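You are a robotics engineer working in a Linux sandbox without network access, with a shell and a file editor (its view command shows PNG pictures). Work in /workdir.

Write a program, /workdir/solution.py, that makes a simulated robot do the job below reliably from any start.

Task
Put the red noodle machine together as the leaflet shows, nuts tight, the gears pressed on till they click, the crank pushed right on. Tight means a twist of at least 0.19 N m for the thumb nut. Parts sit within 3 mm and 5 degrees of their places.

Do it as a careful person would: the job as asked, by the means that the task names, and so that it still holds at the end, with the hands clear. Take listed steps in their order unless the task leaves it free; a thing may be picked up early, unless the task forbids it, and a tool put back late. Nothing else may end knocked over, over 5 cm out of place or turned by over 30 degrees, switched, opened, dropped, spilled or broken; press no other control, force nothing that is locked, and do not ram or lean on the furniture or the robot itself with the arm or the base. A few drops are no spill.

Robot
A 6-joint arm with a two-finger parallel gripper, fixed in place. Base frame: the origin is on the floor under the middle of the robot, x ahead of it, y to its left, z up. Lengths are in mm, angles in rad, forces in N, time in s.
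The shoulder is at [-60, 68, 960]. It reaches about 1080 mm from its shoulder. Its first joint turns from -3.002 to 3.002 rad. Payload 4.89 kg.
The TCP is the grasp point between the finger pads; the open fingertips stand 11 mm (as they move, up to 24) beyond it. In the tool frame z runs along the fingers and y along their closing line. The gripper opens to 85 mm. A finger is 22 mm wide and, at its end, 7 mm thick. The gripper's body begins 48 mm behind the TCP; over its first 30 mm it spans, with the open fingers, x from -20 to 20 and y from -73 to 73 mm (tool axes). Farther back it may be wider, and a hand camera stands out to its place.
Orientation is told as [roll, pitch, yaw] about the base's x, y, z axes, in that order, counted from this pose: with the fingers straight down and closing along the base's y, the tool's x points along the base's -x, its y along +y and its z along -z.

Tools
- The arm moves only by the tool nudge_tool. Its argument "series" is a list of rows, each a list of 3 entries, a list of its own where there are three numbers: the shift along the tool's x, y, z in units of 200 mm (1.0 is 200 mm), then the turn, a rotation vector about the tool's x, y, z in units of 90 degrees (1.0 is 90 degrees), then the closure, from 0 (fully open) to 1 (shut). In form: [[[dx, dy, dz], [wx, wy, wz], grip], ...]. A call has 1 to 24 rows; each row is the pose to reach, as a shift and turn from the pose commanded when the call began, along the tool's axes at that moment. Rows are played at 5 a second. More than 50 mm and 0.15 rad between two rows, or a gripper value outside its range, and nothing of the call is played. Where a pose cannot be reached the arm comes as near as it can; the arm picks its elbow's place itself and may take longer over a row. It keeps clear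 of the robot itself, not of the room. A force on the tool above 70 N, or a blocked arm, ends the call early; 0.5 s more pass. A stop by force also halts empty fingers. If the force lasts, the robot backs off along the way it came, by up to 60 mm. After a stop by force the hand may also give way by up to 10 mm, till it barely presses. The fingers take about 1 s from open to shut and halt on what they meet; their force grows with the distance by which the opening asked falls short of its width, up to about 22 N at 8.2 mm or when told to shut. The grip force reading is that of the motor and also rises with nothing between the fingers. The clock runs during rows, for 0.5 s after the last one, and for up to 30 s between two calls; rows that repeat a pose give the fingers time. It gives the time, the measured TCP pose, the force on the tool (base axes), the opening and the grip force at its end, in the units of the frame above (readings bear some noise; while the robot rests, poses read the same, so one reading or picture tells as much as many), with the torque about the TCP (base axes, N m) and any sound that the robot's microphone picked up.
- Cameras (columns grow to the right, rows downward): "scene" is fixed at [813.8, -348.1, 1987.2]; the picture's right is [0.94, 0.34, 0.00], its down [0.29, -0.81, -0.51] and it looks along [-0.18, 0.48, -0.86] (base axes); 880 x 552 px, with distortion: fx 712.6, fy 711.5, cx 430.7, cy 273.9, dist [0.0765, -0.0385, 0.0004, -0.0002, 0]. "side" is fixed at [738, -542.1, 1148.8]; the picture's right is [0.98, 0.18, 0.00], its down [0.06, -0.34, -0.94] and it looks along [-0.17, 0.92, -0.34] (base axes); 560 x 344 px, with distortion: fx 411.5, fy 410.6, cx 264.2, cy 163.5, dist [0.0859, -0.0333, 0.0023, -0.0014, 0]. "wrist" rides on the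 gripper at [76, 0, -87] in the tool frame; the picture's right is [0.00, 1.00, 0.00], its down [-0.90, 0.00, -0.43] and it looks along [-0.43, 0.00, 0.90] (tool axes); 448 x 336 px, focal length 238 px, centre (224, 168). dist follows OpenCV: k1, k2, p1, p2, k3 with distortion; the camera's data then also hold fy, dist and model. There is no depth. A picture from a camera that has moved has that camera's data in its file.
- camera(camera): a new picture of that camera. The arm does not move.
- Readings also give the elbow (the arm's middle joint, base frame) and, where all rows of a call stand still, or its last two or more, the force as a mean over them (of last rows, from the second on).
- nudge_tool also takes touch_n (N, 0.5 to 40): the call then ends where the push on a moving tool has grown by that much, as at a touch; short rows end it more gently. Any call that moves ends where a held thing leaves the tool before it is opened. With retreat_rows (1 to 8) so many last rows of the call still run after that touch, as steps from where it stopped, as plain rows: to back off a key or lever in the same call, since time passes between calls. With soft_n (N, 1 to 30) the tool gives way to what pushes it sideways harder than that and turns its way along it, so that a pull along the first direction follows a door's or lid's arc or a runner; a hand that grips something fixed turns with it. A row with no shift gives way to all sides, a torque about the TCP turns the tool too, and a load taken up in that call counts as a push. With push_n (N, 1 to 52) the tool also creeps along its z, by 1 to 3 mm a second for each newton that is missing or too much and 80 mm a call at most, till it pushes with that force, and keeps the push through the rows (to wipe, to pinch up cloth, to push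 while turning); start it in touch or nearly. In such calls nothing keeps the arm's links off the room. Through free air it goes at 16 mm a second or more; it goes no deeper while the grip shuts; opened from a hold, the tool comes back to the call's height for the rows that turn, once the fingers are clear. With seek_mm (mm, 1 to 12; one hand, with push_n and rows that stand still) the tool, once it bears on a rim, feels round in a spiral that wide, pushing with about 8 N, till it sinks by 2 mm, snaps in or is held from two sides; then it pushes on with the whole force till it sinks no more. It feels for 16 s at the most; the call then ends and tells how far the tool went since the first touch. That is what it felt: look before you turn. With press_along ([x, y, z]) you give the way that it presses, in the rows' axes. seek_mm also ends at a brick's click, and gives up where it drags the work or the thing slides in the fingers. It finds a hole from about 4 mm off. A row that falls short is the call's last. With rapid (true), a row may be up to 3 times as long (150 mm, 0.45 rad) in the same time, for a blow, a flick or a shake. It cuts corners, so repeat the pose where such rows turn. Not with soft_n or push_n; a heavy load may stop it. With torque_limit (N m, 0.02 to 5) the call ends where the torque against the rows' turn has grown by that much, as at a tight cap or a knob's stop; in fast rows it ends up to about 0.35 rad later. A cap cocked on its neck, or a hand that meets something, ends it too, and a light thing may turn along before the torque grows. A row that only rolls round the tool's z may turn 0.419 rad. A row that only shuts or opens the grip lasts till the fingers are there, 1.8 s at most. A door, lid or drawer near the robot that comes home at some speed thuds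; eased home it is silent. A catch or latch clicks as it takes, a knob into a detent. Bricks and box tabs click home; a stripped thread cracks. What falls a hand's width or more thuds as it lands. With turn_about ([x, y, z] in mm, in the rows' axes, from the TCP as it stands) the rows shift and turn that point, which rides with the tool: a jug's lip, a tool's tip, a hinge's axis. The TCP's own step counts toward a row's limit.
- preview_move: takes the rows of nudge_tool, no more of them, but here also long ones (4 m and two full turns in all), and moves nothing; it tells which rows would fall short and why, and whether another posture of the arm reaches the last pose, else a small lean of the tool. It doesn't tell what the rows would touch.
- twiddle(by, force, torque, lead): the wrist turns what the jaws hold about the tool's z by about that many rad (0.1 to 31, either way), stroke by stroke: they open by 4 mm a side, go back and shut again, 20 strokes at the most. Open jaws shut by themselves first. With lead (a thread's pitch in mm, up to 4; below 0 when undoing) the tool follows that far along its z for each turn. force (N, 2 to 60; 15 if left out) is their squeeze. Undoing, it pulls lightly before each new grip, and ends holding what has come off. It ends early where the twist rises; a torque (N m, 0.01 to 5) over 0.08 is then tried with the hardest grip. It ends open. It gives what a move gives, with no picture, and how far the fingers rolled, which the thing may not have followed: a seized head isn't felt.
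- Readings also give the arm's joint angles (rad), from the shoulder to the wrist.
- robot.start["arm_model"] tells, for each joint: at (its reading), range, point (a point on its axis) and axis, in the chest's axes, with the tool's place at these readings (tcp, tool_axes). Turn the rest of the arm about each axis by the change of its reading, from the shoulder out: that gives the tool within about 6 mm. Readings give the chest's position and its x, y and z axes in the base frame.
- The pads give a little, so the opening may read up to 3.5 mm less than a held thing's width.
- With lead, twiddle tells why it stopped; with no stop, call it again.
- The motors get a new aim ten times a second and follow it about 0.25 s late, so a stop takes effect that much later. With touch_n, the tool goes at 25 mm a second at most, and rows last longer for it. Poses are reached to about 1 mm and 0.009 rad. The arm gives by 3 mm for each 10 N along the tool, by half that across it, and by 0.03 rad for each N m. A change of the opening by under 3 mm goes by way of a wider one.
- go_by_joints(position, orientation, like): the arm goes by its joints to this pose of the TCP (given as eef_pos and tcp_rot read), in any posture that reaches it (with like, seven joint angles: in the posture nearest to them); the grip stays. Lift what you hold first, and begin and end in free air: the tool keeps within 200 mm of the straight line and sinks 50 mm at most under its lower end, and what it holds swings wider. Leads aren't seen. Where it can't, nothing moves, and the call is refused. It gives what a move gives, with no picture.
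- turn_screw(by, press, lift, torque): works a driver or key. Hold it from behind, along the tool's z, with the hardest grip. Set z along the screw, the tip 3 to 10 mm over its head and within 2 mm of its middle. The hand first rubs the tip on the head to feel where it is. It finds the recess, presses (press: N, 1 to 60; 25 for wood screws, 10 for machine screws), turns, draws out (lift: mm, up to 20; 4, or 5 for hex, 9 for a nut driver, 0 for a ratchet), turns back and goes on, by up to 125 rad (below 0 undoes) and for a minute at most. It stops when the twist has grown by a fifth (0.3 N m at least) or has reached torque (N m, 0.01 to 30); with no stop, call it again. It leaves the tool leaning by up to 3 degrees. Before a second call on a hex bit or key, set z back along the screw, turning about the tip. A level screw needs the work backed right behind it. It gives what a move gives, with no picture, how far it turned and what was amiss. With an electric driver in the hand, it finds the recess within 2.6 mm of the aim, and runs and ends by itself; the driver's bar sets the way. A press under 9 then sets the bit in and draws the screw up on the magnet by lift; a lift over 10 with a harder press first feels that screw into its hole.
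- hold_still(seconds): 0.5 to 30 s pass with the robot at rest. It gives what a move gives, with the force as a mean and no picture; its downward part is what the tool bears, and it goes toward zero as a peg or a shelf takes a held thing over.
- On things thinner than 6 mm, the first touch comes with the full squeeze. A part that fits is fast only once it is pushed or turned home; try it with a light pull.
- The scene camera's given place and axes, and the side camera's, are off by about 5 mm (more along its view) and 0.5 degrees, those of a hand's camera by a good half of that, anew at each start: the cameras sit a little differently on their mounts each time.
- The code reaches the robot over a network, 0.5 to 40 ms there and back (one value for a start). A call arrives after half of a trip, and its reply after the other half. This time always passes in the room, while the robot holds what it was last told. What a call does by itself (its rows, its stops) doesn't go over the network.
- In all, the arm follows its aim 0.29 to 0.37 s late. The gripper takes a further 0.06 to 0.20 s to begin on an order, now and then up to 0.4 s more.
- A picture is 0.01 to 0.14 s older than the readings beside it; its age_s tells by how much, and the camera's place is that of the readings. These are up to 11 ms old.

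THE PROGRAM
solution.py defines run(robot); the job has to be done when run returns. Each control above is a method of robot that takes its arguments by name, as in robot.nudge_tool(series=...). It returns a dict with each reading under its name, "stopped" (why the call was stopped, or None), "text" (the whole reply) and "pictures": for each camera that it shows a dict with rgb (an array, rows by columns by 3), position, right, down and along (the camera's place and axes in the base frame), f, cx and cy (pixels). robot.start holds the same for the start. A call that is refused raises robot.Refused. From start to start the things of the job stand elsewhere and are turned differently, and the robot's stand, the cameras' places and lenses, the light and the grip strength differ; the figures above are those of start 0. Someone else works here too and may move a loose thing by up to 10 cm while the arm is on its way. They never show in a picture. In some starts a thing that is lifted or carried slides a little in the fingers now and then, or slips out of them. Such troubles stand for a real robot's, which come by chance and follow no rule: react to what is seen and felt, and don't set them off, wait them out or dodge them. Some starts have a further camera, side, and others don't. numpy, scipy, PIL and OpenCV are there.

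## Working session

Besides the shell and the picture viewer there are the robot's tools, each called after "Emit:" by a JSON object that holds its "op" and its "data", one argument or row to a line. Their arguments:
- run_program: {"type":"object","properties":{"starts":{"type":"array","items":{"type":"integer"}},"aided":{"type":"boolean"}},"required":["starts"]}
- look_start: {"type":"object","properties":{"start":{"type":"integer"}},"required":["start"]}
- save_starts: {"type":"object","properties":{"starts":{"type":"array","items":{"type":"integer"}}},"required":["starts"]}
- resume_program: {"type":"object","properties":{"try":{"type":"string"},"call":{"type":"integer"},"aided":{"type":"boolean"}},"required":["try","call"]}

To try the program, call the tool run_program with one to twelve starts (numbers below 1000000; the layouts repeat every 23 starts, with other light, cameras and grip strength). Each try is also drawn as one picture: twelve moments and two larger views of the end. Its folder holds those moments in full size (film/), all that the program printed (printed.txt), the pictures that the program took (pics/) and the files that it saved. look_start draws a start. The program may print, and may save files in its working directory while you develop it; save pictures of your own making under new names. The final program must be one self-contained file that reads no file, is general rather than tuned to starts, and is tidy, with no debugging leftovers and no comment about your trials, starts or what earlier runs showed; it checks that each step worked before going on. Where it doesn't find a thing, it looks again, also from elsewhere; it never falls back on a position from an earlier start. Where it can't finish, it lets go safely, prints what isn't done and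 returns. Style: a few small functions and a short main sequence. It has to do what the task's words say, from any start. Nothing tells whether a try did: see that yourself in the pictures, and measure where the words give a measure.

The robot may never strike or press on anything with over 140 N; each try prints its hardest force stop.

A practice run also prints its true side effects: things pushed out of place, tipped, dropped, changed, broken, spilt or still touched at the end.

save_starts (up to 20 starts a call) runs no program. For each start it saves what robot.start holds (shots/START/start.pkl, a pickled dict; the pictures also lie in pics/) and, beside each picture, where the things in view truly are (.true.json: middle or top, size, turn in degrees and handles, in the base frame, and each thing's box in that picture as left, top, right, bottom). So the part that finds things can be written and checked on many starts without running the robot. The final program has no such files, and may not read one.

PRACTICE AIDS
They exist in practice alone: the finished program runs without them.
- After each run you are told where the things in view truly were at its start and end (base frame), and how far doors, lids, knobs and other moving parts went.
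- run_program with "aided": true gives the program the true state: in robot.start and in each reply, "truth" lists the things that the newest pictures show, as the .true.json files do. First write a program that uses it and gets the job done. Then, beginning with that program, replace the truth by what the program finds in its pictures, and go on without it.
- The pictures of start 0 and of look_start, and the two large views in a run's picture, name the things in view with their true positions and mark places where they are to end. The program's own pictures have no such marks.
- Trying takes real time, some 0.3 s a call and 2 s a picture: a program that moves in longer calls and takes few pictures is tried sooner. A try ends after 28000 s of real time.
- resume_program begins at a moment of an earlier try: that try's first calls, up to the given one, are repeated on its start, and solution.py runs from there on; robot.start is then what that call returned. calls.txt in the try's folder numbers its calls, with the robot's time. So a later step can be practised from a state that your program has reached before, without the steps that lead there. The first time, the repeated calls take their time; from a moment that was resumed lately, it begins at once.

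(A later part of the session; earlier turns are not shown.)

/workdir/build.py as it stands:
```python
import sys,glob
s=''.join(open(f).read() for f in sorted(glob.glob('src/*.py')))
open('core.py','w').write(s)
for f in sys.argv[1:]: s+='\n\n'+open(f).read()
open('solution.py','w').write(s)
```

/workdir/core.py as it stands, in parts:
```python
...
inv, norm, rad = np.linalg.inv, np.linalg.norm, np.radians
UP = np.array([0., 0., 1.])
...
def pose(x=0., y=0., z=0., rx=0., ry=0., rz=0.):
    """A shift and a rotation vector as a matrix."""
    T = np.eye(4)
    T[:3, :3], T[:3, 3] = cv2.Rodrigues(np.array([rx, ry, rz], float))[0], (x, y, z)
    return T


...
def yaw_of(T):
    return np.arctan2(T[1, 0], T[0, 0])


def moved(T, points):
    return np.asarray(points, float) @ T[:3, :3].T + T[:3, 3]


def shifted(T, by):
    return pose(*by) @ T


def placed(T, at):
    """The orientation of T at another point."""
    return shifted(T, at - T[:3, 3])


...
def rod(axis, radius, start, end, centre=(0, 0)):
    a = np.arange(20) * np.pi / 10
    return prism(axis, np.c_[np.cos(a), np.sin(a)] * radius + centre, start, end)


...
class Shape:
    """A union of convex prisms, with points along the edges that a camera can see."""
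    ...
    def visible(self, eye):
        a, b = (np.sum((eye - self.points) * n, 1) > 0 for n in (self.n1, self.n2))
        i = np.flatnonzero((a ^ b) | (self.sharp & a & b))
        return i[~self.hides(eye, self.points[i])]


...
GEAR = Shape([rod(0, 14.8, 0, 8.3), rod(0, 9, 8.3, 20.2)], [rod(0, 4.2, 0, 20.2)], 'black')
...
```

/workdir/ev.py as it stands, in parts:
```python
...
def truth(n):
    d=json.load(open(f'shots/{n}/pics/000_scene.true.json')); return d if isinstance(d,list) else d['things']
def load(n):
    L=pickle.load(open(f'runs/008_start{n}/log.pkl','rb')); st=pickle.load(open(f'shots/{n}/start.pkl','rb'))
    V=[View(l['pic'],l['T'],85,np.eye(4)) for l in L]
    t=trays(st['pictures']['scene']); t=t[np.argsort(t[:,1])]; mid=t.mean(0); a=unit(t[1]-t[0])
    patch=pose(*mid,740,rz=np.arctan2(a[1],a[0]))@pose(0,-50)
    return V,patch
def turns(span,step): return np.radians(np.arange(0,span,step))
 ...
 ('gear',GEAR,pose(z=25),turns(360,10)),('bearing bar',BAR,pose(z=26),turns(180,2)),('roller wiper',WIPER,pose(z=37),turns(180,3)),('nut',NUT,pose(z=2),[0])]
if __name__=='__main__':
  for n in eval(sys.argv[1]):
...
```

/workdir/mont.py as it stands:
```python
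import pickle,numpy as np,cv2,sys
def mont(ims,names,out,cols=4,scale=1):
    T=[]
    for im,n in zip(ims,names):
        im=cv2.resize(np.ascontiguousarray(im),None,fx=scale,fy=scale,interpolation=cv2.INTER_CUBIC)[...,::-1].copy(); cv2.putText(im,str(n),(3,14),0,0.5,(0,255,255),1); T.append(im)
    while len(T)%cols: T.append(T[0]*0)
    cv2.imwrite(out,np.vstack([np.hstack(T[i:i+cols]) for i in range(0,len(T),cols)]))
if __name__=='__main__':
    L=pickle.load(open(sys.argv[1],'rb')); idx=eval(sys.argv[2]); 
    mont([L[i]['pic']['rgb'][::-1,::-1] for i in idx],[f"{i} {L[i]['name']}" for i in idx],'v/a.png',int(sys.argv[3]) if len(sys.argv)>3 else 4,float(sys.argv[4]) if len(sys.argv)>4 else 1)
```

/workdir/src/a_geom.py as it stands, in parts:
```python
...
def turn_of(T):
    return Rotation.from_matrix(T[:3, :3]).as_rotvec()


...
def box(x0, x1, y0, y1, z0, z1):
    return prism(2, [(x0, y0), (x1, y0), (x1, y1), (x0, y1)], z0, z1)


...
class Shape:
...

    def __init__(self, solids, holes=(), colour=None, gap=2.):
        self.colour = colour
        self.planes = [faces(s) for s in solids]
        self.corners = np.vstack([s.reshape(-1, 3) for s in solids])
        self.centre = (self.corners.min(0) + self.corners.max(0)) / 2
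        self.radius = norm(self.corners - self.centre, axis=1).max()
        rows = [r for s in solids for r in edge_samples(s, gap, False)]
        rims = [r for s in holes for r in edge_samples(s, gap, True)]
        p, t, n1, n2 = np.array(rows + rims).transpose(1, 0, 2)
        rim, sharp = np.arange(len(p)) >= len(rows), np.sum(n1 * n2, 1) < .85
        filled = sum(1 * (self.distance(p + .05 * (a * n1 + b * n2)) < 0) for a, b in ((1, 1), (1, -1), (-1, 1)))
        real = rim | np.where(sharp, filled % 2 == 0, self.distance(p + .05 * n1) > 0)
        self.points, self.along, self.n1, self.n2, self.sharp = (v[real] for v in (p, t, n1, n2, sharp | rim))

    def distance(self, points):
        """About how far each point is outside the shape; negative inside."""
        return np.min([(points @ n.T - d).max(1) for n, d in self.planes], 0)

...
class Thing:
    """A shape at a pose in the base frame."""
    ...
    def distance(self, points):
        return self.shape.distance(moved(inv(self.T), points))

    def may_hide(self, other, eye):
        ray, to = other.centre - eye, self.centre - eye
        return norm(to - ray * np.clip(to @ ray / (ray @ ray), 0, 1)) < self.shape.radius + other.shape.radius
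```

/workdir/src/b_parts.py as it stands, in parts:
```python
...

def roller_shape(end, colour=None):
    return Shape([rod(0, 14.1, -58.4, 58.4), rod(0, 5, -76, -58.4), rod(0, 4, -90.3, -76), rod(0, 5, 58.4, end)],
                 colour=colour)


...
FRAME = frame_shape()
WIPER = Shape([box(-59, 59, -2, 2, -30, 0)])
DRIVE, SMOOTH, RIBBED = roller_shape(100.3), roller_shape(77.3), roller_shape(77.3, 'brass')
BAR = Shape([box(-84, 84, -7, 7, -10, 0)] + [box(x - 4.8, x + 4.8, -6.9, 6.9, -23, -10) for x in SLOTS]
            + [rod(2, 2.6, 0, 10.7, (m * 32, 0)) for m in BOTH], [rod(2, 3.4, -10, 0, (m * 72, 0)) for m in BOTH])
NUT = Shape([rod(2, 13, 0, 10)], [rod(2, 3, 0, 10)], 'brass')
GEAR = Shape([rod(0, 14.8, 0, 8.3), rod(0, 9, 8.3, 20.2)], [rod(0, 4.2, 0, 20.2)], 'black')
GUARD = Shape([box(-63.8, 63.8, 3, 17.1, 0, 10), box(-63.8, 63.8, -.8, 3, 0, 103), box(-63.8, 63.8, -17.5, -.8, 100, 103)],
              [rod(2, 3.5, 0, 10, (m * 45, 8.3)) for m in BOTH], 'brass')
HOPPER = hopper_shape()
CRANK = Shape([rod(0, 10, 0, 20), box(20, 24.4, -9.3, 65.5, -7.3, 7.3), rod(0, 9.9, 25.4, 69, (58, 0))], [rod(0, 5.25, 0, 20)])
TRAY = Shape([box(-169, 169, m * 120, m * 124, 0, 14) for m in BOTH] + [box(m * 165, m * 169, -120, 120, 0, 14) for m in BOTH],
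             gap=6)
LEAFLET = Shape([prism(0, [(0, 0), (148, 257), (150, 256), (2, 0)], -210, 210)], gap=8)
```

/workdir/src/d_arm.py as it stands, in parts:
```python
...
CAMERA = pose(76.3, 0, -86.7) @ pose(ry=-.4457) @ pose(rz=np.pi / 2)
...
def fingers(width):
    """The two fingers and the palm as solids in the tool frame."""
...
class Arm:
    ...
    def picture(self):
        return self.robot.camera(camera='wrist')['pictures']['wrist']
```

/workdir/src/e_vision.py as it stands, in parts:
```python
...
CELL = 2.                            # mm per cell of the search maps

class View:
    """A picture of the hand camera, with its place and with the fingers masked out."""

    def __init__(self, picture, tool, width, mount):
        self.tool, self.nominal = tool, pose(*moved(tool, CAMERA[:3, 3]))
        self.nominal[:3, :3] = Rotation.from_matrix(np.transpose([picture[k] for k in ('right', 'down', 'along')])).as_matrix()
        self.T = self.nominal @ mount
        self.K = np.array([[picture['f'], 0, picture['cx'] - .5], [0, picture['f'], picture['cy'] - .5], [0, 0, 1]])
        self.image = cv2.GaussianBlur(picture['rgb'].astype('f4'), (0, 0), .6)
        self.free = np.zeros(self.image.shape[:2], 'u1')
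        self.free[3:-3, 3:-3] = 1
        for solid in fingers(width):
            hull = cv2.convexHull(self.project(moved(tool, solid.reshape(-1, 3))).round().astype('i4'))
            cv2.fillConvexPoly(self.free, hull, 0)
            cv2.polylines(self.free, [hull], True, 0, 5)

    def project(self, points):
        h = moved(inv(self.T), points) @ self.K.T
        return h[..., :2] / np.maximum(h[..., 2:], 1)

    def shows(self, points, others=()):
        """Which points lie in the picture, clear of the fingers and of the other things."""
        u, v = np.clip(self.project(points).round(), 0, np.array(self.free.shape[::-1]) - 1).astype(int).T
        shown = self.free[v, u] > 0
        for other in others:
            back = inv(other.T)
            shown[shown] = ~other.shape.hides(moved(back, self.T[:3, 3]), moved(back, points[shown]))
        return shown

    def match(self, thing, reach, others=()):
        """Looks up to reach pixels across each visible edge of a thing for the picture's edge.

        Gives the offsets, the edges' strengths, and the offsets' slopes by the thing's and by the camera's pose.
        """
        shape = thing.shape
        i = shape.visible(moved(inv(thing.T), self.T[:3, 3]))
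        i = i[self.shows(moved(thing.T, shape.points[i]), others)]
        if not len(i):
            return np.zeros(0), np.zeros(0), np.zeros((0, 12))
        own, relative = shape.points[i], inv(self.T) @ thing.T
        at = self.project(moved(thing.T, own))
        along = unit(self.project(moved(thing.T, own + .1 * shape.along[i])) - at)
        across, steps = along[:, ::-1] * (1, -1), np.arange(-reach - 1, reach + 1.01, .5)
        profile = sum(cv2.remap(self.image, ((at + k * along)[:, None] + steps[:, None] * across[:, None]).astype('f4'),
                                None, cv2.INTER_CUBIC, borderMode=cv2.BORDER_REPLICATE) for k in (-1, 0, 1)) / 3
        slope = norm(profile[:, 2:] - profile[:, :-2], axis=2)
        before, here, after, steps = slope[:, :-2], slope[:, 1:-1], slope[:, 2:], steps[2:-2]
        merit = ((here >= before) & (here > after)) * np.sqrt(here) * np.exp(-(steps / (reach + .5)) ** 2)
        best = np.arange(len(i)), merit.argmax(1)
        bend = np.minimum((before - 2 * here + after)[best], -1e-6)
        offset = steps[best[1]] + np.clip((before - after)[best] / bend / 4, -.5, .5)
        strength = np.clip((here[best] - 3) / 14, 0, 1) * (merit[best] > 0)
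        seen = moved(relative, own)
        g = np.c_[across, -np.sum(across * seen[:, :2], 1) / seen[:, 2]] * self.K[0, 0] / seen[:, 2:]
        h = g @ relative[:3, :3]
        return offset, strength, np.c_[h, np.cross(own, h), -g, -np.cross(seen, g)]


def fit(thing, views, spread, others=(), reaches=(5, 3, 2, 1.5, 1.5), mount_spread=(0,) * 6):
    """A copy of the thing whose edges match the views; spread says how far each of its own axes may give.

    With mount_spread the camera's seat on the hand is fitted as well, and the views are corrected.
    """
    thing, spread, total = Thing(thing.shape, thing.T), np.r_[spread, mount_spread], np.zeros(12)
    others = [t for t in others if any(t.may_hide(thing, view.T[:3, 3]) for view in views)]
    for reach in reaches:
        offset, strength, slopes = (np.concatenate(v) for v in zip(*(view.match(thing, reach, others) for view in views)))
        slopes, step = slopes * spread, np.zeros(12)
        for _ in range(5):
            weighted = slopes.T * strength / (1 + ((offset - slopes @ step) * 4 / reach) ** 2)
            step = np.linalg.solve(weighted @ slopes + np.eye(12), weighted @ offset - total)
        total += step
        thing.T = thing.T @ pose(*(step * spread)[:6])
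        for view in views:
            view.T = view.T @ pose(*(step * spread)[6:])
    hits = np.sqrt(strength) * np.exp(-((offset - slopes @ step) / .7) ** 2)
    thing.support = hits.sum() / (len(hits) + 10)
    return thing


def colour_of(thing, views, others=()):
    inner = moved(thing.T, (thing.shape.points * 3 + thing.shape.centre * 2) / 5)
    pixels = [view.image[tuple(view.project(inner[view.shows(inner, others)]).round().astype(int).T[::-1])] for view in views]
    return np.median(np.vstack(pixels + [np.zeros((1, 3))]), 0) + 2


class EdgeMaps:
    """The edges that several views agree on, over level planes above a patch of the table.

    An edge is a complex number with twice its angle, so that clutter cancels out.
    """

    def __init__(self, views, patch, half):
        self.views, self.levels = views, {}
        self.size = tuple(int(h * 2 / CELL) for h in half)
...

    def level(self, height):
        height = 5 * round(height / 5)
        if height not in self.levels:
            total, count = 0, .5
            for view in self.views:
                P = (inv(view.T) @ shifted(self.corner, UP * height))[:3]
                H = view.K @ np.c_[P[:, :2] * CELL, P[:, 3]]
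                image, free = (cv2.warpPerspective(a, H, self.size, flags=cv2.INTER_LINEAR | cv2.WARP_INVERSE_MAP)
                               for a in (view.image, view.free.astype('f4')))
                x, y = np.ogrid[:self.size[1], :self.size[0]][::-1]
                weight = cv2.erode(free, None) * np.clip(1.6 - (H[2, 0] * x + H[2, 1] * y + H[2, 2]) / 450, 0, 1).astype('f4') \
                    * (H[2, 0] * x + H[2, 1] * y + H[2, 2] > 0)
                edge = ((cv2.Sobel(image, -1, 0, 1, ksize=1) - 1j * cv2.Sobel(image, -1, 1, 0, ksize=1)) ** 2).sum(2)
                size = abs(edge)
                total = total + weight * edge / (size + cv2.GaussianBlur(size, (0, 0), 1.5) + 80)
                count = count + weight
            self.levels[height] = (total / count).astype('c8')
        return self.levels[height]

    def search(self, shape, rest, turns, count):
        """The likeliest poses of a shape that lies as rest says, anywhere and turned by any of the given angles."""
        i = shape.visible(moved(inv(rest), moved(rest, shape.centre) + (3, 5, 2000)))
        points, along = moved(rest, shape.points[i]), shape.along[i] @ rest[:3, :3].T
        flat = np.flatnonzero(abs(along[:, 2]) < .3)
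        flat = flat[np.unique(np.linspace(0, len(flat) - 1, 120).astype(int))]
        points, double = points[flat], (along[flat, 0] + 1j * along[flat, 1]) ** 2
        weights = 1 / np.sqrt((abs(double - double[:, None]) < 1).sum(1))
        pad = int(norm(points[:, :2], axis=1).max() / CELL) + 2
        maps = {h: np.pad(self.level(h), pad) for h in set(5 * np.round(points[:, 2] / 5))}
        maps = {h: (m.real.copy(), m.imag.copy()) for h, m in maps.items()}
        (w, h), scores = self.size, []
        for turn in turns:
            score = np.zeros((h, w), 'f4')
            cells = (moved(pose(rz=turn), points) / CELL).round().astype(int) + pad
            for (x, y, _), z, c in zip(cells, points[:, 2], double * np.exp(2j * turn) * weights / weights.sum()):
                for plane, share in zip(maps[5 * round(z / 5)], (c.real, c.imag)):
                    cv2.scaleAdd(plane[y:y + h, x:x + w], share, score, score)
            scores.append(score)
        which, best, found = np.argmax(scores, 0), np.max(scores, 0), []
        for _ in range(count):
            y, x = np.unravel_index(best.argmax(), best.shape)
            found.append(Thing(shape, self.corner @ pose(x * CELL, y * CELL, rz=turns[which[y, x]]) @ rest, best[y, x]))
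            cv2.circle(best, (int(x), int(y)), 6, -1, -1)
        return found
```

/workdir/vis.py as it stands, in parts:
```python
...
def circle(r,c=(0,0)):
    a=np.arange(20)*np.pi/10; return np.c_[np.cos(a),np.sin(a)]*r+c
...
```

```bash
cd /workdir && python3 - <<'EOF'
s=open('/workdir/src/e_vision.py').read()
a=s.index('class View:'); b=s.index('    def project(self')
s=s[:a]+'''class View:
    """A picture with its camera's place; free marks the pixels that may be used."""

    def __init__(self, picture):
        axes = Rotation.from_matrix(np.transpose([picture[k] for k in ('right', 'down', 'along')]))
        self.T = pose(*picture['position'], *axes.as_rotvec())
        self.K = np.array([[picture['f'], 0, picture['cx'] - .5], [0, picture.get('fy', picture['f']), picture['cy'] - .5], [0, 0, 1]])
        rgb = cv2.undistort(picture['rgb'], self.K, np.array(picture['dist'])) if 'dist' in picture else picture['rgb']
        self.image = cv2.GaussianBlur(rgb.astype('f4'), (0, 0), .6)
        self.free = np.zeros(rgb.shape[:2], 'u1')
        self.free[3:-3, 3:-3] = 1

    def on_hand(self, tool, width, mount):
        """Seats the view on the hand, and masks the fingers out."""
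        self.nominal = placed(self.T, moved(tool, CAMERA[:3, 3]))
        self.T, self.tool = self.nominal @ mount, tool
        for solid in fingers(width):
            hull = cv2.convexHull(self.project(moved(tool, solid.reshape(-1, 3))).round().astype('i4'))
            cv2.fillConvexPoly(self.free, hull, 0)
            cv2.polylines(self.free, [hull], True, 0, 5)
        return self

'''+s[b:]
a=s.index('def colour_of'); b=s.index('class EdgeMaps')
s=s[:a]+'''def has_colour(rgb, colour):
    r, g, b = np.moveaxis(rgb, -1, 0) + 3
    return {'red': (r > 1.5 * g) & (r > 1.5 * b), 'blue': (b > 1.6 * r) & (b > 1.15 * g), 'brass': (g > 1.45 * b) & (g > .68 * r),
            'black': (g < 75) & (b < 1.45 * r) & (r < 1.4 * g), 'steel': (g < 1.45 * b) & (b < 1.3 * r) & (g > 70), None: g > 0}[colour]


def colour_share(thing, views, others=()):
    """How much of a thing's inside has the colour that it should have."""
    inner = moved(thing.T, (thing.shape.points * 3 + thing.shape.centre * 2) / 5)
    pixels = np.vstack([v.image[tuple(v.project(inner[v.shows(inner, others)]).round().astype(int).T[::-1])] for v in views])
    return has_colour(pixels, thing.shape.colour).sum() / (len(pixels) + 1)


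'''+s[b:]
a=s.index('    def level(self'); b=s.index('    def search(self')
s=s[:a]+'''    def mean(self, height, measure):
        """A measure of the pictures, laid onto the plane at a height and averaged over the views."""
        total, count = 0, .5
        for view in self.views:
            P = (inv(view.T) @ shifted(self.corner, UP * height))[:3]
            P = np.c_[P[:, :2] * CELL, P[:, 3]]
            image, free = (cv2.warpPerspective(a, view.K @ P, self.size, flags=cv2.INTER_LINEAR | cv2.WARP_INVERSE_MAP)
                           for a in (view.image, view.free.astype('f4')))
            y, x = np.ogrid[:self.size[1], :self.size[0]]
            depth = ((P[2, 0] * x + P[2, 1] * y + P[2, 2]) / (view.T[2, 3] - self.corner[2, 3])).astype('f4')
            weight = cv2.erode(free, None) * np.clip(1.8 - depth, 0, 1) * (depth > 0)
            total, count = total + weight * measure(image), count + weight
        return total / count

    @staticmethod
    def edges(image):
        image = np.sqrt(image + 10)
        edge = ((cv2.Sobel(image, -1, 0, 1, ksize=1) - 1j * cv2.Sobel(image, -1, 1, 0, ksize=1)) ** 2).sum(2)
        return edge / (abs(edge) + cv2.GaussianBlur(abs(edge), (0, 0), 1.5) + .15)

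    def level(self, height):
        if height not in self.levels:
            self.levels[height] = self.mean(height, self.edges).astype('c8')
        return self.levels[height]

'''+s[b:]
s=s.replace('''        which, best, found = np.argmax(scores, 0), np.max(scores, 0), []
''','''        which, best, found = np.argmax(scores, 0), np.max(scores, 0), []
        if shape.colour:
            tint = self.mean(moved(rest, shape.centre)[2], lambda image: has_colour(image, shape.colour))
            best *= np.minimum(cv2.GaussianBlur(tint, (0, 0), shape.radius / 6 / CELL), .6) + .1
''')
open('/workdir/src/e_vision.py','w').write(s)
s=open('/workdir/src/b_parts.py').read()
s=s.replace("def roller_shape(end, colour=None):","def roller_shape(end, colour='steel'):")
s=s.replace("GEAR = Shape([rod(0, 14.8, 0, 8.3), rod(0, 9, 8.3, 20.2)], [rod(0, 4.2, 0, 20.2)], 'black')","GEAR = Shape([rod(0, 14.8, -4.1, 4.1), rod(0, 9, 4.1, 16.1)], [rod(0, 4.2, -4.1, 16.1)], 'black')")
s=s.replace("             gap=6)","             colour='blue', gap=6)")
open('/workdir/src/b_parts.py','w').write(s)
s=open('/workdir/ev.py').read()
s=s.replace("View(l['pic'],l['T'],85,np.eye(4))","View(l['pic']).on_hand(l['T'],85,np.eye(4))")
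s=s.replace("if __name__","""def draw(v,things,scale=1,col=(255,0,255)):
    im=cv2.resize(((v.image/255.).clip(0,1)**.8*255).astype('u1'),None,fx=scale,fy=scale,interpolation=cv2.INTER_CUBIC)
    for t in things:
        i=t.shape.visible(moved(inv(t.T),v.T[:3,3])); P=moved(t.T,t.shape.points[i]); P=P[v.shows(P)]
        for p in v.project(P): cv2.circle(im,tuple((((p+.5)*scale-.5)*16).astype(int)),8+3*int(scale),col,-1,cv2.LINE_AA,4)
    return im
if __name__""")
open('/workdir/ev.py','w').write(s)
EOF
python3 build.py; python3 ev.py "[0,9,17,22]"; cat > t7.py <<'EOF'
from ev import *
from mont import mont
ims=[];R={}
for n in range(23):
    st=pickle.load(open(f'shots/{n}/start.pkl','rb')); v=View(st['pictures']['scene']); t0=time.time()
    assert truth(n)[0]['foot_top_z'][0]==740
    M=EdgeMaps([v],pose(650,0,740),(550,1000)); out=[]
    for shape,tu,k,cnt in((TRAY,turns(180,3),2,12),(LEAFLET,turns(360,3),1,30)):
        c=[fit(x,[v],(8,8,.1,0,0,.05)) for x in M.search(shape,pose(),tu,cnt)]; c.sort(key=lambda x:-x.support); got=[]
        for x in c:
            if all(norm(x.centre-g.centre)>200 for g in got): got.append(x)
        out+=got[:k]; print(n,[round(g.support,2) for g in got[:k+1]],end=' ')
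    print(round(time.time()-t0)); R[n]=[o.T for o in out]
    ims.append(cv2.resize(draw(v,out,1,(255,0,0)),(352,220),interpolation=cv2.INTER_AREA))
mont(ims,range(23),'v/a.png',5,1); pickle.dump(R,open('R.pkl','wb'))
EOF
python3 t7.py | paste - - -
```

```text
start 0
  machin 0(0.10) |  gear g 0(0.14) |  drive  0(0.20) |  smooth 1(0.19) |  ribbed 0(0.21) 1(0.19) |  hopper 0(0.23) |  crank 0(0.32) |  crank - |  gear 6(0.10) 3(0.11) - 4(0.11) |  bearin 0(0.21) 10(0.15) |  roller 6(0.35) 3(0.36) |  nut |15
start 9
  machin 0(0.10) |  gear g 0(0.16) |  drive  4(0.13) |  smooth 0(0.16) |  ribbed 1(0.21) 0(0.21) |  hopper 0(0.27) |  crank 0(0.27) |  crank - |  gear 24(0.08) 2(0.10) 0(0.11) 1(0.11) |  bearin 0(0.17) 12(0.15) |  roller 0(0.37) 2(0.34) |  nut |15
start 17
  machin 0(0.10) |  gear g 0(0.19) |  drive  0(0.17) |  smooth 0(0.18) |  ribbed 1(0.13) 0(0.14) |  hopper 0(0.23) |  crank 0(0.29) |  crank - |  gear 7(0.10) 6(0.10) 2(0.11) 11(0.09) |  bearin - 0(0.20) |  roller 7(0.32) 6(0.32) |  nut |13
start 22
  machin 0(0.10) |  gear g 0(0.17) |  drive  0(0.19) |  smooth 0(0.20) |  ribbed 0(0.18) 1(0.17) |  hopper 1(0.19) |  crank 0(0.32) |  crank - |  gear - - 2(0.11) - |  bearin 0(0.24) 1(0.22) |  roller 4(0.32) 2(0.33) |  nut |15
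0 [np.float64(0.46)] 0 [np.float64(0.66), np.float64(0.29)] 5	1 [np.float64(0.36)] 1 [np.float64(0.49), np.float64(0.47)] 4	2 [np.float64(0.34)] 2 [np.float64(0.45), np.float64(0.38)] 4
3 [np.float64(0.42)] 3 [np.float64(0.45), np.float64(0.36)] 5	4 [np.float64(0.54)] 4 [np.float64(0.47), np.float64(0.29)] 5	5 [np.float64(0.53)] 5 [np.float64(0.29), np.float64(0.26)] 5
6 [np.float64(0.37)] 6 [np.float64(0.31), np.float64(0.23)] 5	7 [np.float64(0.43)] 7 [np.float64(0.55), np.float64(0.46)] 5	8 [np.float64(0.39), np.float64(0.33)] 8 [np.float64(0.45), np.float64(0.43)] 5
9 [np.float64(0.37)] 9 [np.float64(0.4), np.float64(0.31)] 5	10 [np.float64(0.43)] 10 [np.float64(0.5), np.float64(0.46)] 5	11 [np.float64(0.4)] 11 [np.float64(0.58), np.float64(0.26)] 4
12 [np.float64(0.38)] 12 [np.float64(0.27), np.float64(0.22)] 4	13 [np.float64(0.52)] 13 [np.float64(0.29), np.float64(0.28)] 4	14 [np.float64(0.43), np.float64(0.36)] 14 [np.float64(0.3), np.float64(0.24)] 5
15 [np.float64(0.48)] 15 [np.float64(0.27), np.float64(0.25)] 5	16 [np.float64(0.44)] 16 [np.float64(0.47), np.float64(0.37)] 5	17 [np.float64(0.43)] 17 [np.float64(0.36), np.float64(0.32)] 4
18 [np.float64(0.43), np.float64(0.43)] 18 [np.float64(0.32), np.float64(0.28)] 4	19 [np.float64(0.32)] 19 [np.float64(0.37), np.float64(0.33)] 4	20 [np.float64(0.38)] 20 [np.float64(0.38), np.float64(0.36)] 4
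21 [np.float64(0.38)] 21 [np.float64(0.43), np.float64(0.36)] 4	22 [np.float64(0.37), np.float64(0.31)] 22 [np.float64(0.59), np.float64(0.33)] 4	
```

View /workdir/v/a.png

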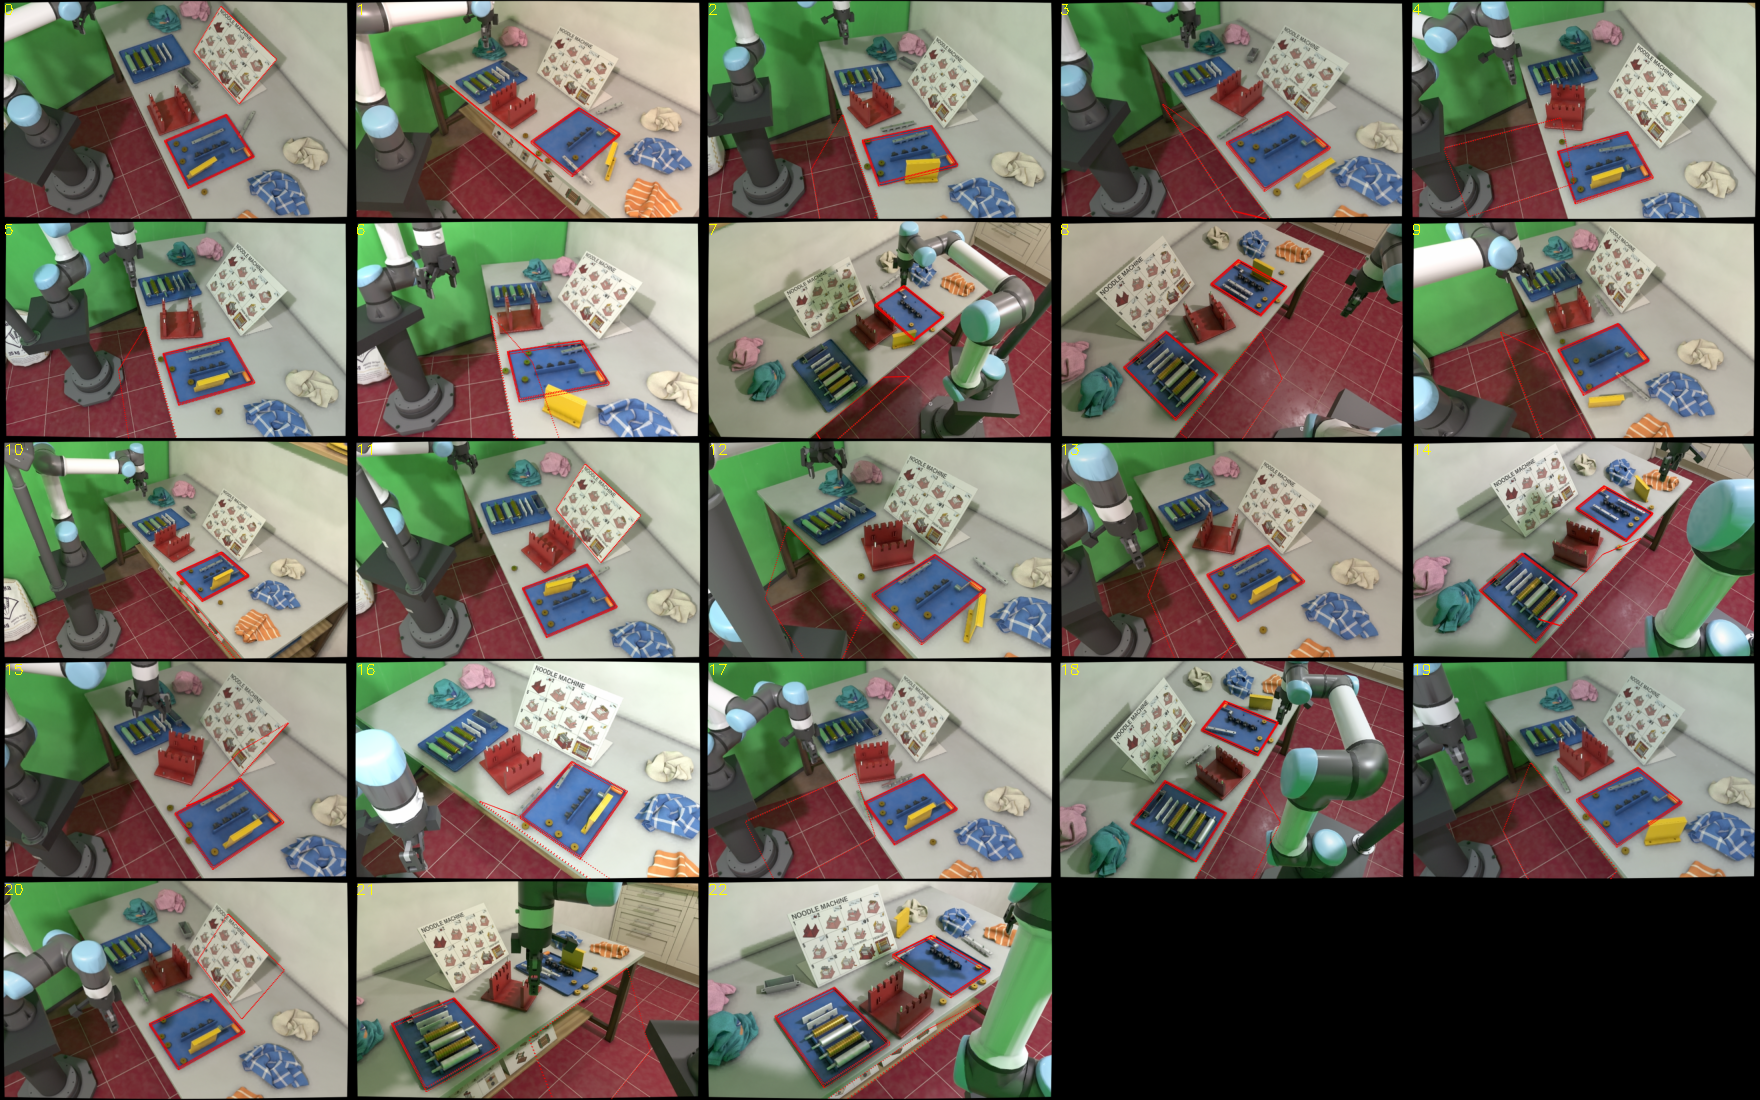

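```bash
cd /workdir && cat > t8.py <<'EOF'
from ev import *
from mont import mont
ims=[]
for n in (0,22,9):
    V,patch=load(n); g=np.array([t['centre'] for t in truth(n) if t['name']=='gear']); P=placed(patch,np.r_[g.mean(0)[:2],740])
    M=EdgeMaps(V[:14],P,(70,110))
    im=np.dstack([M.mean(25,lambda im:im[...,k]) for k in range(3)]); im=((im/255).clip(0,1)**.6*255).astype('u1')
    e=M.level(25); hsv=np.dstack([(np.angle(e)/2/np.pi*180)%180,np.full(e.shape,255),(abs(e)*500).clip(0,255)]).astype('u1')
    b=M.mean(25,lambda im:has_colour(im,'black')); b=np.dstack([b*255]*3).astype('u1')
    ims+=[im,cv2.cvtColor(hsv,cv2.COLOR_HSV2RGB),b]
    c=M.search(GEAR,pose(z=25),turns(360,10),8); print([(moved(inv(P),x.centre)[:2].round().tolist(),round(np.degrees(yaw_of(inv(P)@x.T))),round(float(x.support),2)) for x in c]); print(moved(inv(P),g).round()[:,:2].tolist())
mont(ims,['']*9,'v/a.png',9,2.5)
EOF
python3 t8.py
```

```text
[([-2.0, -14.0], 90, 0.11), ([0.0, 30.0], 90, 0.11), ([-2.0, -58.0], 90, 0.11), ([1.0, 64.0], -100, 0.1), ([-3.0, 50.0], -100, 0.09), ([-3.0, 6.0], -100, 0.09), ([2.0, -70.0], 90, 0.09), ([-3.0, -38.0], -80, 0.08)]
[[1.0, 67.0], [1.0, 23.0], [-0.0, -22.0], [-1.0, -68.0]]
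[([1.0, -18.0], 80, 0.11), ([-1.0, -54.0], 80, 0.11), ([3.0, 32.0], 80, 0.09), ([7.0, 56.0], -100, 0.09), ([-1.0, -80.0], -80, 0.08), ([-2.0, 8.0], -90, 0.08), ([4.0, 70.0], -90, 0.06), ([-8.0, 61.0], -130, 0.06)]
[[3.0, 68.0], [1.0, 22.0], [-1.0, -23.0], [-3.0, -67.0]]
[([-0.0, -16.0], 90, 0.11), ([2.0, 30.0], 90, 0.1), ([-1.0, -60.0], 80, 0.1), ([-2.0, 4.0], -90, 0.08), ([-3.0, -4.0], 100, 0.08), ([-1.0, 50.0], -100, 0.08), ([3.0, 76.0], 80, 0.08), ([-1.0, 42.0], 100, 0.08)]
[[1.0, 67.0], [1.0, 23.0], [-0.0, -22.0], [-1.0, -68.0]]
```

View /workdir/v/a.png

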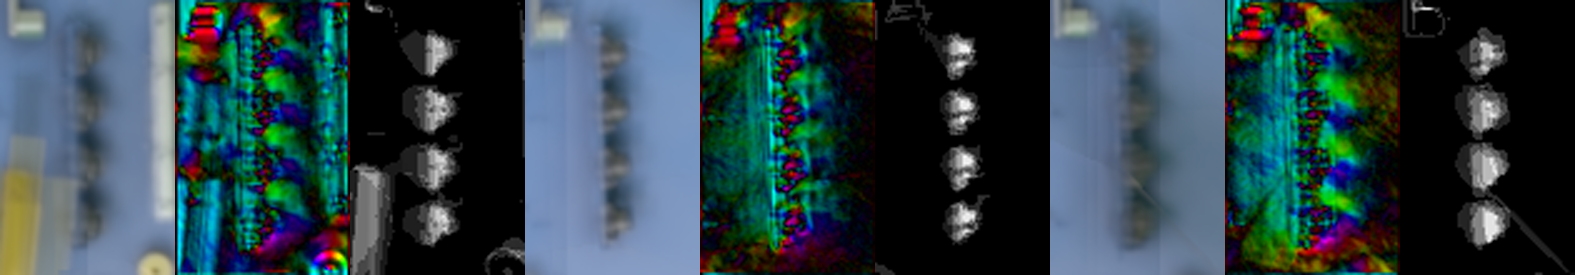

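```bash
cd /workdir && python3 - <<'EOF'
s=open('/workdir/src/e_vision.py').read()
s=s.replace('''            best *= np.minimum(cv2.GaussianBlur(tint, (0, 0), shape.radius / 6 / CELL), .6) + .1
''','''            tint = cv2.GaussianBlur(tint, (0, 0), shape.radius / 5 / CELL)
            best = tint if shape.colour == 'black' else best * (np.minimum(tint, .6) + .1)
''')
s=s.replace("cv2.circle(best, (int(x), int(y)), 6, -1, -1)","cv2.circle(best, (int(x), int(y)), int(6 + shape.radius / 30), -1, -1)")
s=s.rstrip('\n')+'''


def nearest_views(thing, views, count):
    points = moved(thing.T, thing.shape.points[::7])
    merit = [view.shows(points).mean() / norm(thing.centre - view.T[:3, 3]) for view in views]
    return [views[i] for i in np.argsort(merit)[::-1][:count]]


def measure(thing, views, others, spread=(6, 6, 3, .04, .04, .15), reaches=(5, 3, 2, 1.5, 1.5)):
    """Fits a resting thing; the spread holds in the base's axes."""
    views, axes = nearest_views(thing, views, 4), abs(thing.T[:3, :3])
    thing = fit(thing, views, np.r_[spread[:3] @ axes, spread[3:] @ axes] * thing.shape.fixes, others, reaches)
    thing.support *= min(1, colour_share(thing, views, others) / .35)
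    return thing


def find(shape, rests, maps, others, count, turns=np.arange(120) * np.pi / 60, least=.33):
    """Up to count things of a shape on the maps' patch, the surest first, none of them inside another thing."""
    guesses = [g for rest in rests for g in maps.search(shape, rest, turns, 14 + 2 * count)]
    tries = [measure(g, maps.views, others, reaches=(5, 2.5, 1.5)) for g in guesses if not any(g.overlaps(t, 5) for t in others)]
    found = []
    for thing in sorted(tries, key=lambda t: -t.support)[:3 + 2 * count]:
        ways = 8 if shape is GEAR else 2
        twins = [placed(pose(rz=2 * np.pi * k / ways) @ thing.T, thing.T[:3, 3]) for k in range(ways)]
        found.append(max((measure(Thing(shape, T), maps.views, others) for T in twins), key=lambda t: t.support))
    kept = []
    for thing in sorted(found, key=lambda t: -t.support):
        if thing.support > least and not any(thing.overlaps(t, 2.5) or norm(thing.centre - t.centre) < 12 for t in others + kept):
            kept.append(thing)
    return kept[:count]


'''
open('/workdir/src/e_vision.py','w').write(s)
s=open('/workdir/src/a_geom.py').read()
s=s.replace('''    def may_hide(''','''    def gap(self, other, far=30.):
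        """About how far the two things are apart, up to far; negative where they overlap."""
        gap = far
        for a, b in ((self, other), (other, self)):
            points = moved(inv(a.T) @ b.T, b.shape.points)
            near = points[np.all((points > a.shape.corners.min(0) - far) & (points < a.shape.corners.max(0) + far), 1)]
            gap = min(gap, a.shape.distance(near).min(initial=far))
        return gap

    def overlaps(self, other, depth):
        return norm(self.centre - other.centre) < self.shape.radius + other.shape.radius and self.gap(other, 0) < -depth

    def may_hide(''')
s=s.replace('''    def __init__(self, solids, holes=(), colour=None, gap=2.):
        self.colour = colour
''','''    def __init__(self, solids, holes=(), colour=None, gap=2., round_about=None):
        self.colour = colour
        self.fixes = np.r_[1, 1, 1, np.arange(3) != round_about]      # the degrees of freedom that a picture can fix
''')
open('/workdir/src/a_geom.py','w').write(s)
s=open('/workdir/src/b_parts.py').read()
s=s.replace("                 colour=colour)","                 colour=colour, round_about=0)")
s=s.replace("[rod(2, 3, 0, 10)], 'brass')","[rod(2, 3, 0, 10)], 'brass', round_about=2)").replace("16.1)], 'black')","16.1)], 'black', round_about=0)")
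s=s.replace("box(-59, 59, -2, 2, -30, 0)","box(-59, 59, -2, 2, -32, 0)")
open('/workdir/src/b_parts.py','w').write(s)
EOF
python3 build.py; cat > t9.py <<'EOF'
from ev import *
from mont import mont
HALF=np.arange(60)*np.pi/60
K=[('tray',TRAY,[pose()],2,HALF),('gear guard',GUARD,[pose(z=2)],1),('ribbed roller',RIBBED,[pose(z=24)],2),('drive roller',DRIVE,[pose(z=24)],1),
 ('smooth roller',SMOOTH,[pose(z=24)],1),('crank',CRANK,[pose(z=14),pose(z=14,rx=np.pi)],1),('hopper',HOPPER,[pose(z=2)],1,HALF),
 ('gear',GEAR,[pose(z=25)],4,[0]),('nut',NUT,[pose(z=2)],4,[0]),('bearing bar',BAR,[pose(z=26),pose(z=9,rx=np.pi/2)],2),('roller wiper',WIPER,[pose(z=38)],2,HALF)]
for n in eval(sys.argv[1]):
    V,patch=load(n); tr=truth(n); t0=time.time()
    f=find(FRAME,[pose()],EdgeMaps(V[:14],patch,(660,400)),[],1,least=.15)[0]
    f=fit(f,V,(2,2,1,.003,.003,.02),reaches=(5,4,3,2,1.5,1.5),mount_spread=(2,2,3,.005,.005,.005))
    M=EdgeMaps(V[:14],patch,(660,400)); known=[f]; print(n,'frame',round(f.support,2),(moved(f.T,(-16,0,0))-tr[0]['centre']).round(1)[:2],end=' ')
    P=patch@pose(0,-280); lf=find(LEAFLET,[pose()],EdgeMaps(V[:14],P,(400,150)),known,1,np.pi+np.radians(np.arange(-21,22,3)),least=0)
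    print('leaf',[(round(x.support,2),(inv(patch)@x.T)[:3,3].round(),np.degrees(turn_of(inv(patch)@x.T@pose(rz=np.pi))).round()) for x in lf]); known+=lf
    for name,shape,rests,cnt,*tu in K:
        c=find(shape,rests,M,known,cnt+1,*tu,least=.2); known+=c[:cnt]
        E=[min([norm(x.centre-t['centre']) for t in tr if t['name']==name],default=0) for x in c]
        print(' ',name[:6],*[f'{x.support:.2f}'+(f'({e:.0f})' if e>3 and k<cnt else '') for k,(x,e) in enumerate(zip(c,E))][:cnt],f'/{c[cnt].support:.2f}' if len(c)>cnt else '',end='|')
    print(round(time.time()-t0)); pickle.dump(([v.T for v in V],[([k for k,v in globals().items() if v is t.shape and k.isupper()][0],t.T) for t in known]),open(f'K{n}.pkl','wb'))
EOF
(OMP_NUM_THREADS=1 python3 t9.py "[0,1,2,7,9]" > o1.txt 2>&1 &  OMP_NUM_THREADS=1 python3 t9.py "[15,17,20,22]" > o2.txt 2>&1; wait); cat o1.txt o2.txt | sed 's/np.float64//g;s/array//g'
```

```text
0 frame 0.51 [-0.  -0.4] leaf [((0.72), ([  50., -189.,    1.]), ([1., 1., 5.]))]
  tray 0.41 0.40 /0.29|  gear g 0.62 /0.47|  ribbed 0.61 0.57 /0.32|  drive  0.59 /0.52|  smooth 0.58 /0.36|  crank 0.57 /0.45|  hopper 0.41 /0.28|  gear 0.36 0.33 0.33(373) 0.30(712) /0.30|  nut 0.72 0.71 0.67 0.65 /0.32|  bearin 0.56 0.43(708) /0.42|  roller 0.73 0.68 /0.58|52
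1 frame 0.32 [0.9 1.2] leaf [((0.82), ([ -18., -165.,    5.]), ([-0., -0., -7.]))]
  tray 0.40 0.38 /0.33|  gear g 0.68 /0.41|  ribbed 0.60 0.57 /0.30|  drive  0.57(94) /0.57|  smooth 0.57(94) |  crank 0.53(1037) /0.52|  hopper 0.49 /0.27|  gear 0.56 0.35(6) 0.34(7) 0.33(675) /0.31|  nut 0.67 0.66 0.66 0.61 /0.48|  bearin 0.57 0.52 /0.43|  roller 0.74 0.71(36) /0.69|52
2 frame 0.52 [-0.3  0.7] leaf [((0.69), ([-119., -178.,    1.]), ([-1., -1.,  1.]))]
  tray 0.44 0.42 /0.32|  gear g 0.69 /0.47|  ribbed 0.64 0.57 |  drive  0.63 /0.58|  smooth 0.65 /0.39|  crank 0.55(1045) /0.55|  hopper 0.41 /0.35|  gear 0.52 0.52 0.52 0.41(5) /0.24|  nut 0.73 0.71 0.68 0.62 |  bearin 0.58 0.57 /0.47|  roller 0.79 0.77 /0.65|55
7 frame 0.64 [-0.3  0.2] leaf [((0.75), ([  61., -131.,    6.]), ([6., 2., 7.]))]
  tray 0.46 0.37 /0.33|  gear g 0.80 /0.57|  ribbed 0.72 0.71(48) /0.69|  drive  0.72 /0.57|  smooth 0.38(685) /0.37|  crank 0.61 /0.39|  hopper 0.72 /0.45|  gear 0.60 0.47(5) 0.39(552) 0.37(5) /0.34|  nut 0.79 0.76 0.74 0.72 /0.42|  bearin 0.60 0.50(15) /0.50|  roller 0.80 0.78 /0.68|54
9 frame 0.48 [ 0.  -0.5] leaf [((0.87), ([  54., -181.,    8.]), ([ 1.,  0., -3.]))]
  tray 0.41 0.37 /0.29|  gear g 0.61 /0.41|  ribbed 0.68 0.64 /0.55|  drive  0.60 /0.54|  smooth 0.59 /0.44|  crank 0.55 /0.52|  hopper 0.47 /0.30|  gear 0.36(6) 0.32 0.31(7) 0.30(3) /0.28|  nut 0.75 0.72 0.70 0.63 /0.36|  bearin 0.76(191) 0.75(257) /0.61|  roller 0.67 0.62(4) /0.53|58
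15 frame 0.54 [ 0.1 -0.7] leaf [((0.66), ([  31., -184.,    8.]), ([-3., -4., -8.]))]
  tray 0.45 0.38 /0.32|  gear g 0.64 /0.49|  ribbed 0.64 0.62 |  drive  0.58 /0.56|  smooth 0.63 /0.29|  crank 0.60 /0.50|  hopper 0.56 /0.36|  gear 0.52 0.40(9) 0.40(8) 0.38(9) /0.30|  nut 0.74 0.67 0.63 0.60 /0.20|  bearin 0.60 0.56 /0.46|  roller 0.79 0.70(37) /0.69|53
17 frame 0.63 [-0.1  0.4] leaf [((0.91), ([  95., -146.,    6.]), ([ 0.,  0., -4.]))]
  tray 0.46 0.42 /0.33|  gear g 0.74 /0.48|  ribbed 0.67 0.66 |  drive  0.71 /0.65|  smooth 0.72 /0.38|  crank 0.69 /0.49|  hopper 0.69 /0.46|  gear 0.58 0.54 0.51 0.45(9) /0.29|  nut 0.79 0.78 0.77 0.76 /0.38|  bearin 0.74 0.71 /0.56|  roller 0.86 0.86 /0.69|52
20 frame 0.59 [-0.5  0.2] leaf [((0.65), ([  25., -180.,    4.]), ([ 2.,  0., -5.]))]
  tray 0.47 0.45 /0.33|  gear g 0.68 /0.46|  ribbed 0.66 0.64 |  drive  0.64 /0.59|  smooth 0.65 /0.45|  crank 0.61 /0.48|  hopper 0.57 /0.36|  gear 0.44(7) 0.40(9) 0.39(6) 0.38(10) /0.32|  nut 0.78 0.78 0.74 0.74 /0.46|  bearin 0.77 0.54(15) /0.54|  roller 0.84 0.81 /0.63|55
22 frame 0.52 [0.2 0.4] leaf [((0.65), ([  14., -143.,    6.]), ([ 2., -1., -3.]))]
  tray 0.45 0.42 /0.32|  gear g 0.57 /0.36|  ribbed 0.68 0.60 |  drive  0.62 /0.58|  smooth 0.65 /0.44|  crank 0.63 /0.51|  hopper 0.49 /0.27|  gear 0.40(6) 0.35(631) 0.35(9) 0.34(9) /0.34|  nut 0.73 0.65 0.64 0.64 /0.42|  bearin 0.69 0.63 /0.51|  roller 0.77 0.75 /0.57|55
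```

```bash
cd /workdir && python3 - <<'EOF'
s=open('/workdir/src/e_vision.py').read()
a=s.index('        profile = sum(cv2.remap'); b=s.index('        before, here, after')
s=s[:a]+'''        strips = [cv2.remap(self.image, ((at + k * along)[:, None] + steps[:, None] * across[:, None]).astype('f4'),
                            None, cv2.INTER_CUBIC, borderMode=cv2.BORDER_REPLICATE) for k in (-1, 0, 1)]
        profile = sum(strips) / 3
        slope, askew = norm(profile[:, 2:] - profile[:, :-2], axis=2), norm(strips[2] - strips[0], axis=2)[:, 2:-2] / 2
'''+s[b:]
s=s.replace("strength = np.clip((here[best] - 3) / 14, 0, 1) * (merit[best] > 0)","strength = np.clip((here[best] - 2) / 12, 0, 1) * (merit[best] > 0) * np.exp(-(askew[best] / (.35 * here[best] + 1)) ** 2)")
a=s.index('    hits = np.sqrt(strength)'); b=s.index('    return thing\n\n\ndef has_colour')
s=s[:a]+'''    hits = np.sqrt(strength) * np.exp(-((offset - slopes @ step) / .7) ** 2)
    shares = [(slopes[:, k] / spread[k]) ** 2 for k in range(3) if spread[k]]
    thing.support = np.prod([hits @ share / (share.sum() + 3) for share in shares]) ** (1 / len(shares))
'''+s[b:]
s=s.replace("thing.support *= min(1, colour_share(thing, views, others) / .35)","thing.support *= min(1, colour_share(thing, views, others) / .7)")
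open('/workdir/src/e_vision.py','w').write(s)
EOF
python3 build.py; sed -i 's/least=.2)/least=.1)/; s/least=.15/least=.05/' t9.py; cat > r9.sh <<'EOF'
python3 build.py; (OMP_NUM_THREADS=1 python3 t9.py "[0,1,2,7,9]" > o1.txt 2>&1 &  OMP_NUM_THREADS=1 python3 t9.py "[15,17,20,22]" > o2.txt 2>&1; wait); cat o1.txt o2.txt | sed 's/np.float64//g;s/array//g;s/leaf .*//' | paste - - | sed 's/0\././g;s/  */ /g'
EOF
sh r9.sh
```

```text
0 frame .43 [-. -.4] 	 tray .35 .32 /.22| gear g .54 /.23| ribbed .39 .38 /.26| drive .43 /.38| smooth .43 /.20| crank .45 /.32| hopper .34 /.23| gear .20(7) .20(7) .19(4) .17(8) /.17| nut .61 .61 .56 .37 /.13| bearin .41 .28(41) /.21| roller .58 .56 /.36|60
1 frame .41 [.3 .3] 	 tray .34 .29 /.22| gear g .56 /.22| ribbed .38 .37 /.16| drive .44(93) /.41| smooth .40(94) /.19| crank .45 /.31| hopper .39 /.22| gear .21(10) .19(7) .19(4) .16(6) /.14| nut .59 .54 .54 .53 /.16| bearin .40 .19(681) /.19| roller .59 .44(78) /.42|57
2 frame .43 [-.3 .7] 	 tray .38 .31 /.23| gear g .58 /.28| ribbed .41 .38 | drive .45(94) /.45| smooth .43(94) /.18| crank .40(3) /.29| hopper .34 /.23| gear .28 .24 .20 .20(8) /.14| nut .55 .54 .51 .47 /.17| bearin .43 .40 /.25| roller .65 .49(6) /.26|62
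7 frame .54 [-.3 .1] 	 tray .40 .24 /.24| gear g .63 /.25| ribbed .56(48) .44 /.39| drive .54 /.27| smooth .36(574) /.24| crank .30(20) /.29| hopper .60 /.28| gear .38 .22(5) .22(565) .21(6) /.17| nut .69 .64 .63 .55 /.19| bearin .49 .29(39) /.28| roller .54 .51 /.42|60
9 frame .41 [ . -.5] 	 tray .38 .26 /.24| gear g .52 /.38| ribbed .39 .37 /.19| drive .41 /.39| smooth .40 /.22| crank .42 /.28| hopper .41 /.25| gear .21(595) .20(6) .16 .14(681) /.14| nut .63 .62 .61 .54 /.11| bearin .43 .32(257) /.24| roller .57 .54(4) /.38|56
15 frame .44 [ .1 -.7] 	 tray .40 .29 /.24| gear g .54 /.43| ribbed .40 .39 | drive .42 /.41| smooth .46 /.10| crank .47 /.34| hopper .48 /.29| gear .26 .21(9) .20(6) .18(605) /.14| nut .55 .54 .52 .47 /.18| bearin .40 .38 /.23| roller .61 .53(6) /.46|60
17 frame .52 [-.1 .5] 	 tray .41 .30 /.29| gear g .64 /.24| ribbed .39 .38 | drive .51 /.49| smooth .53 /.23| crank .32(659) /.26| hopper .57 /.30| gear .31 .31 .21(7) .21(5) /.13| nut .65 .64 .62 .57 /.18| bearin .58 .31(40) /.30| roller .69 .53 /.48|57
20 frame .45 [31.6 -1.9] 	 tray .38 .31 /.22| gear g .59 /.32| ribbed .38 .38 | drive .47(94) /.47| smooth .45(93) /.24| crank .49 /.32| hopper .55 /.25| gear .24(8) .22(7) .21(7) .18(10) /.18| nut .64 .64 .63 .60 /.20| bearin .57 .33 /.30| roller .69 .68 /.31|62
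22 frame .43 [.2 .4] 	 tray .40 .37 /.26| gear g .53 /.25| ribbed .43 .39 /.20| drive .44 /.43| smooth .48 /.22| crank .48 /.28| hopper .42 /.16| gear .17(6) .17(4) .16(924) .15(652) /.13| nut .61 .52 .52 .50 /.17| bearin .50 .42 /.29| roller .61 .57 /.27|59
```

```bash
cd /workdir && cat >> ev.py <<'EOF'
def cal(n):
    V,patch=load(n); Ts,K=pickle.load(open(f'K{n}.pkl','rb'))
    for v,T in zip(V,Ts): v.T=T
    return V,patch,[Thing(globals()[k],T,k) for k,T in K]
def crop(v,things,centre,half,scale):
    im=draw(v,things,scale); c=((v.project(centre)+.5)*scale).astype(int); h=int(half*scale)
    im=np.pad(im,((h,h),(h,h),(0,0))); c=np.clip(c,0,np.array(im.shape[1::-1])-2*h-1)
    return im[c[1]:c[1]+2*h,c[0]:c[0]+2*h]
EOF
cat > t10.py <<'EOF'
from ev import *
from mont import mont
ims=[];N=[]
for n,name,k in ((7,'crank',0),(7,'smooth roller',0),(17,'crank',0),(0,'bearing bar',0),(9,'bearing bar',1),(17,'bearing bar',0),(1,'roller wiper',0),(22,'gear',1)):
    V,patch,K=cal(n); t=[x for x in truth(n) if x['name']==name][k]; c=np.array(t['centre'])
    for v in nearest_views(Thing(NUT,pose(*c)),V[:14],2):
        ims.append(crop(v,K,c,70,3)); N.append(f'{n} {name}')
mont(ims,N,'v/a.png',4,1)
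EOF
python3 t10.py
```

```text
(no output)
```

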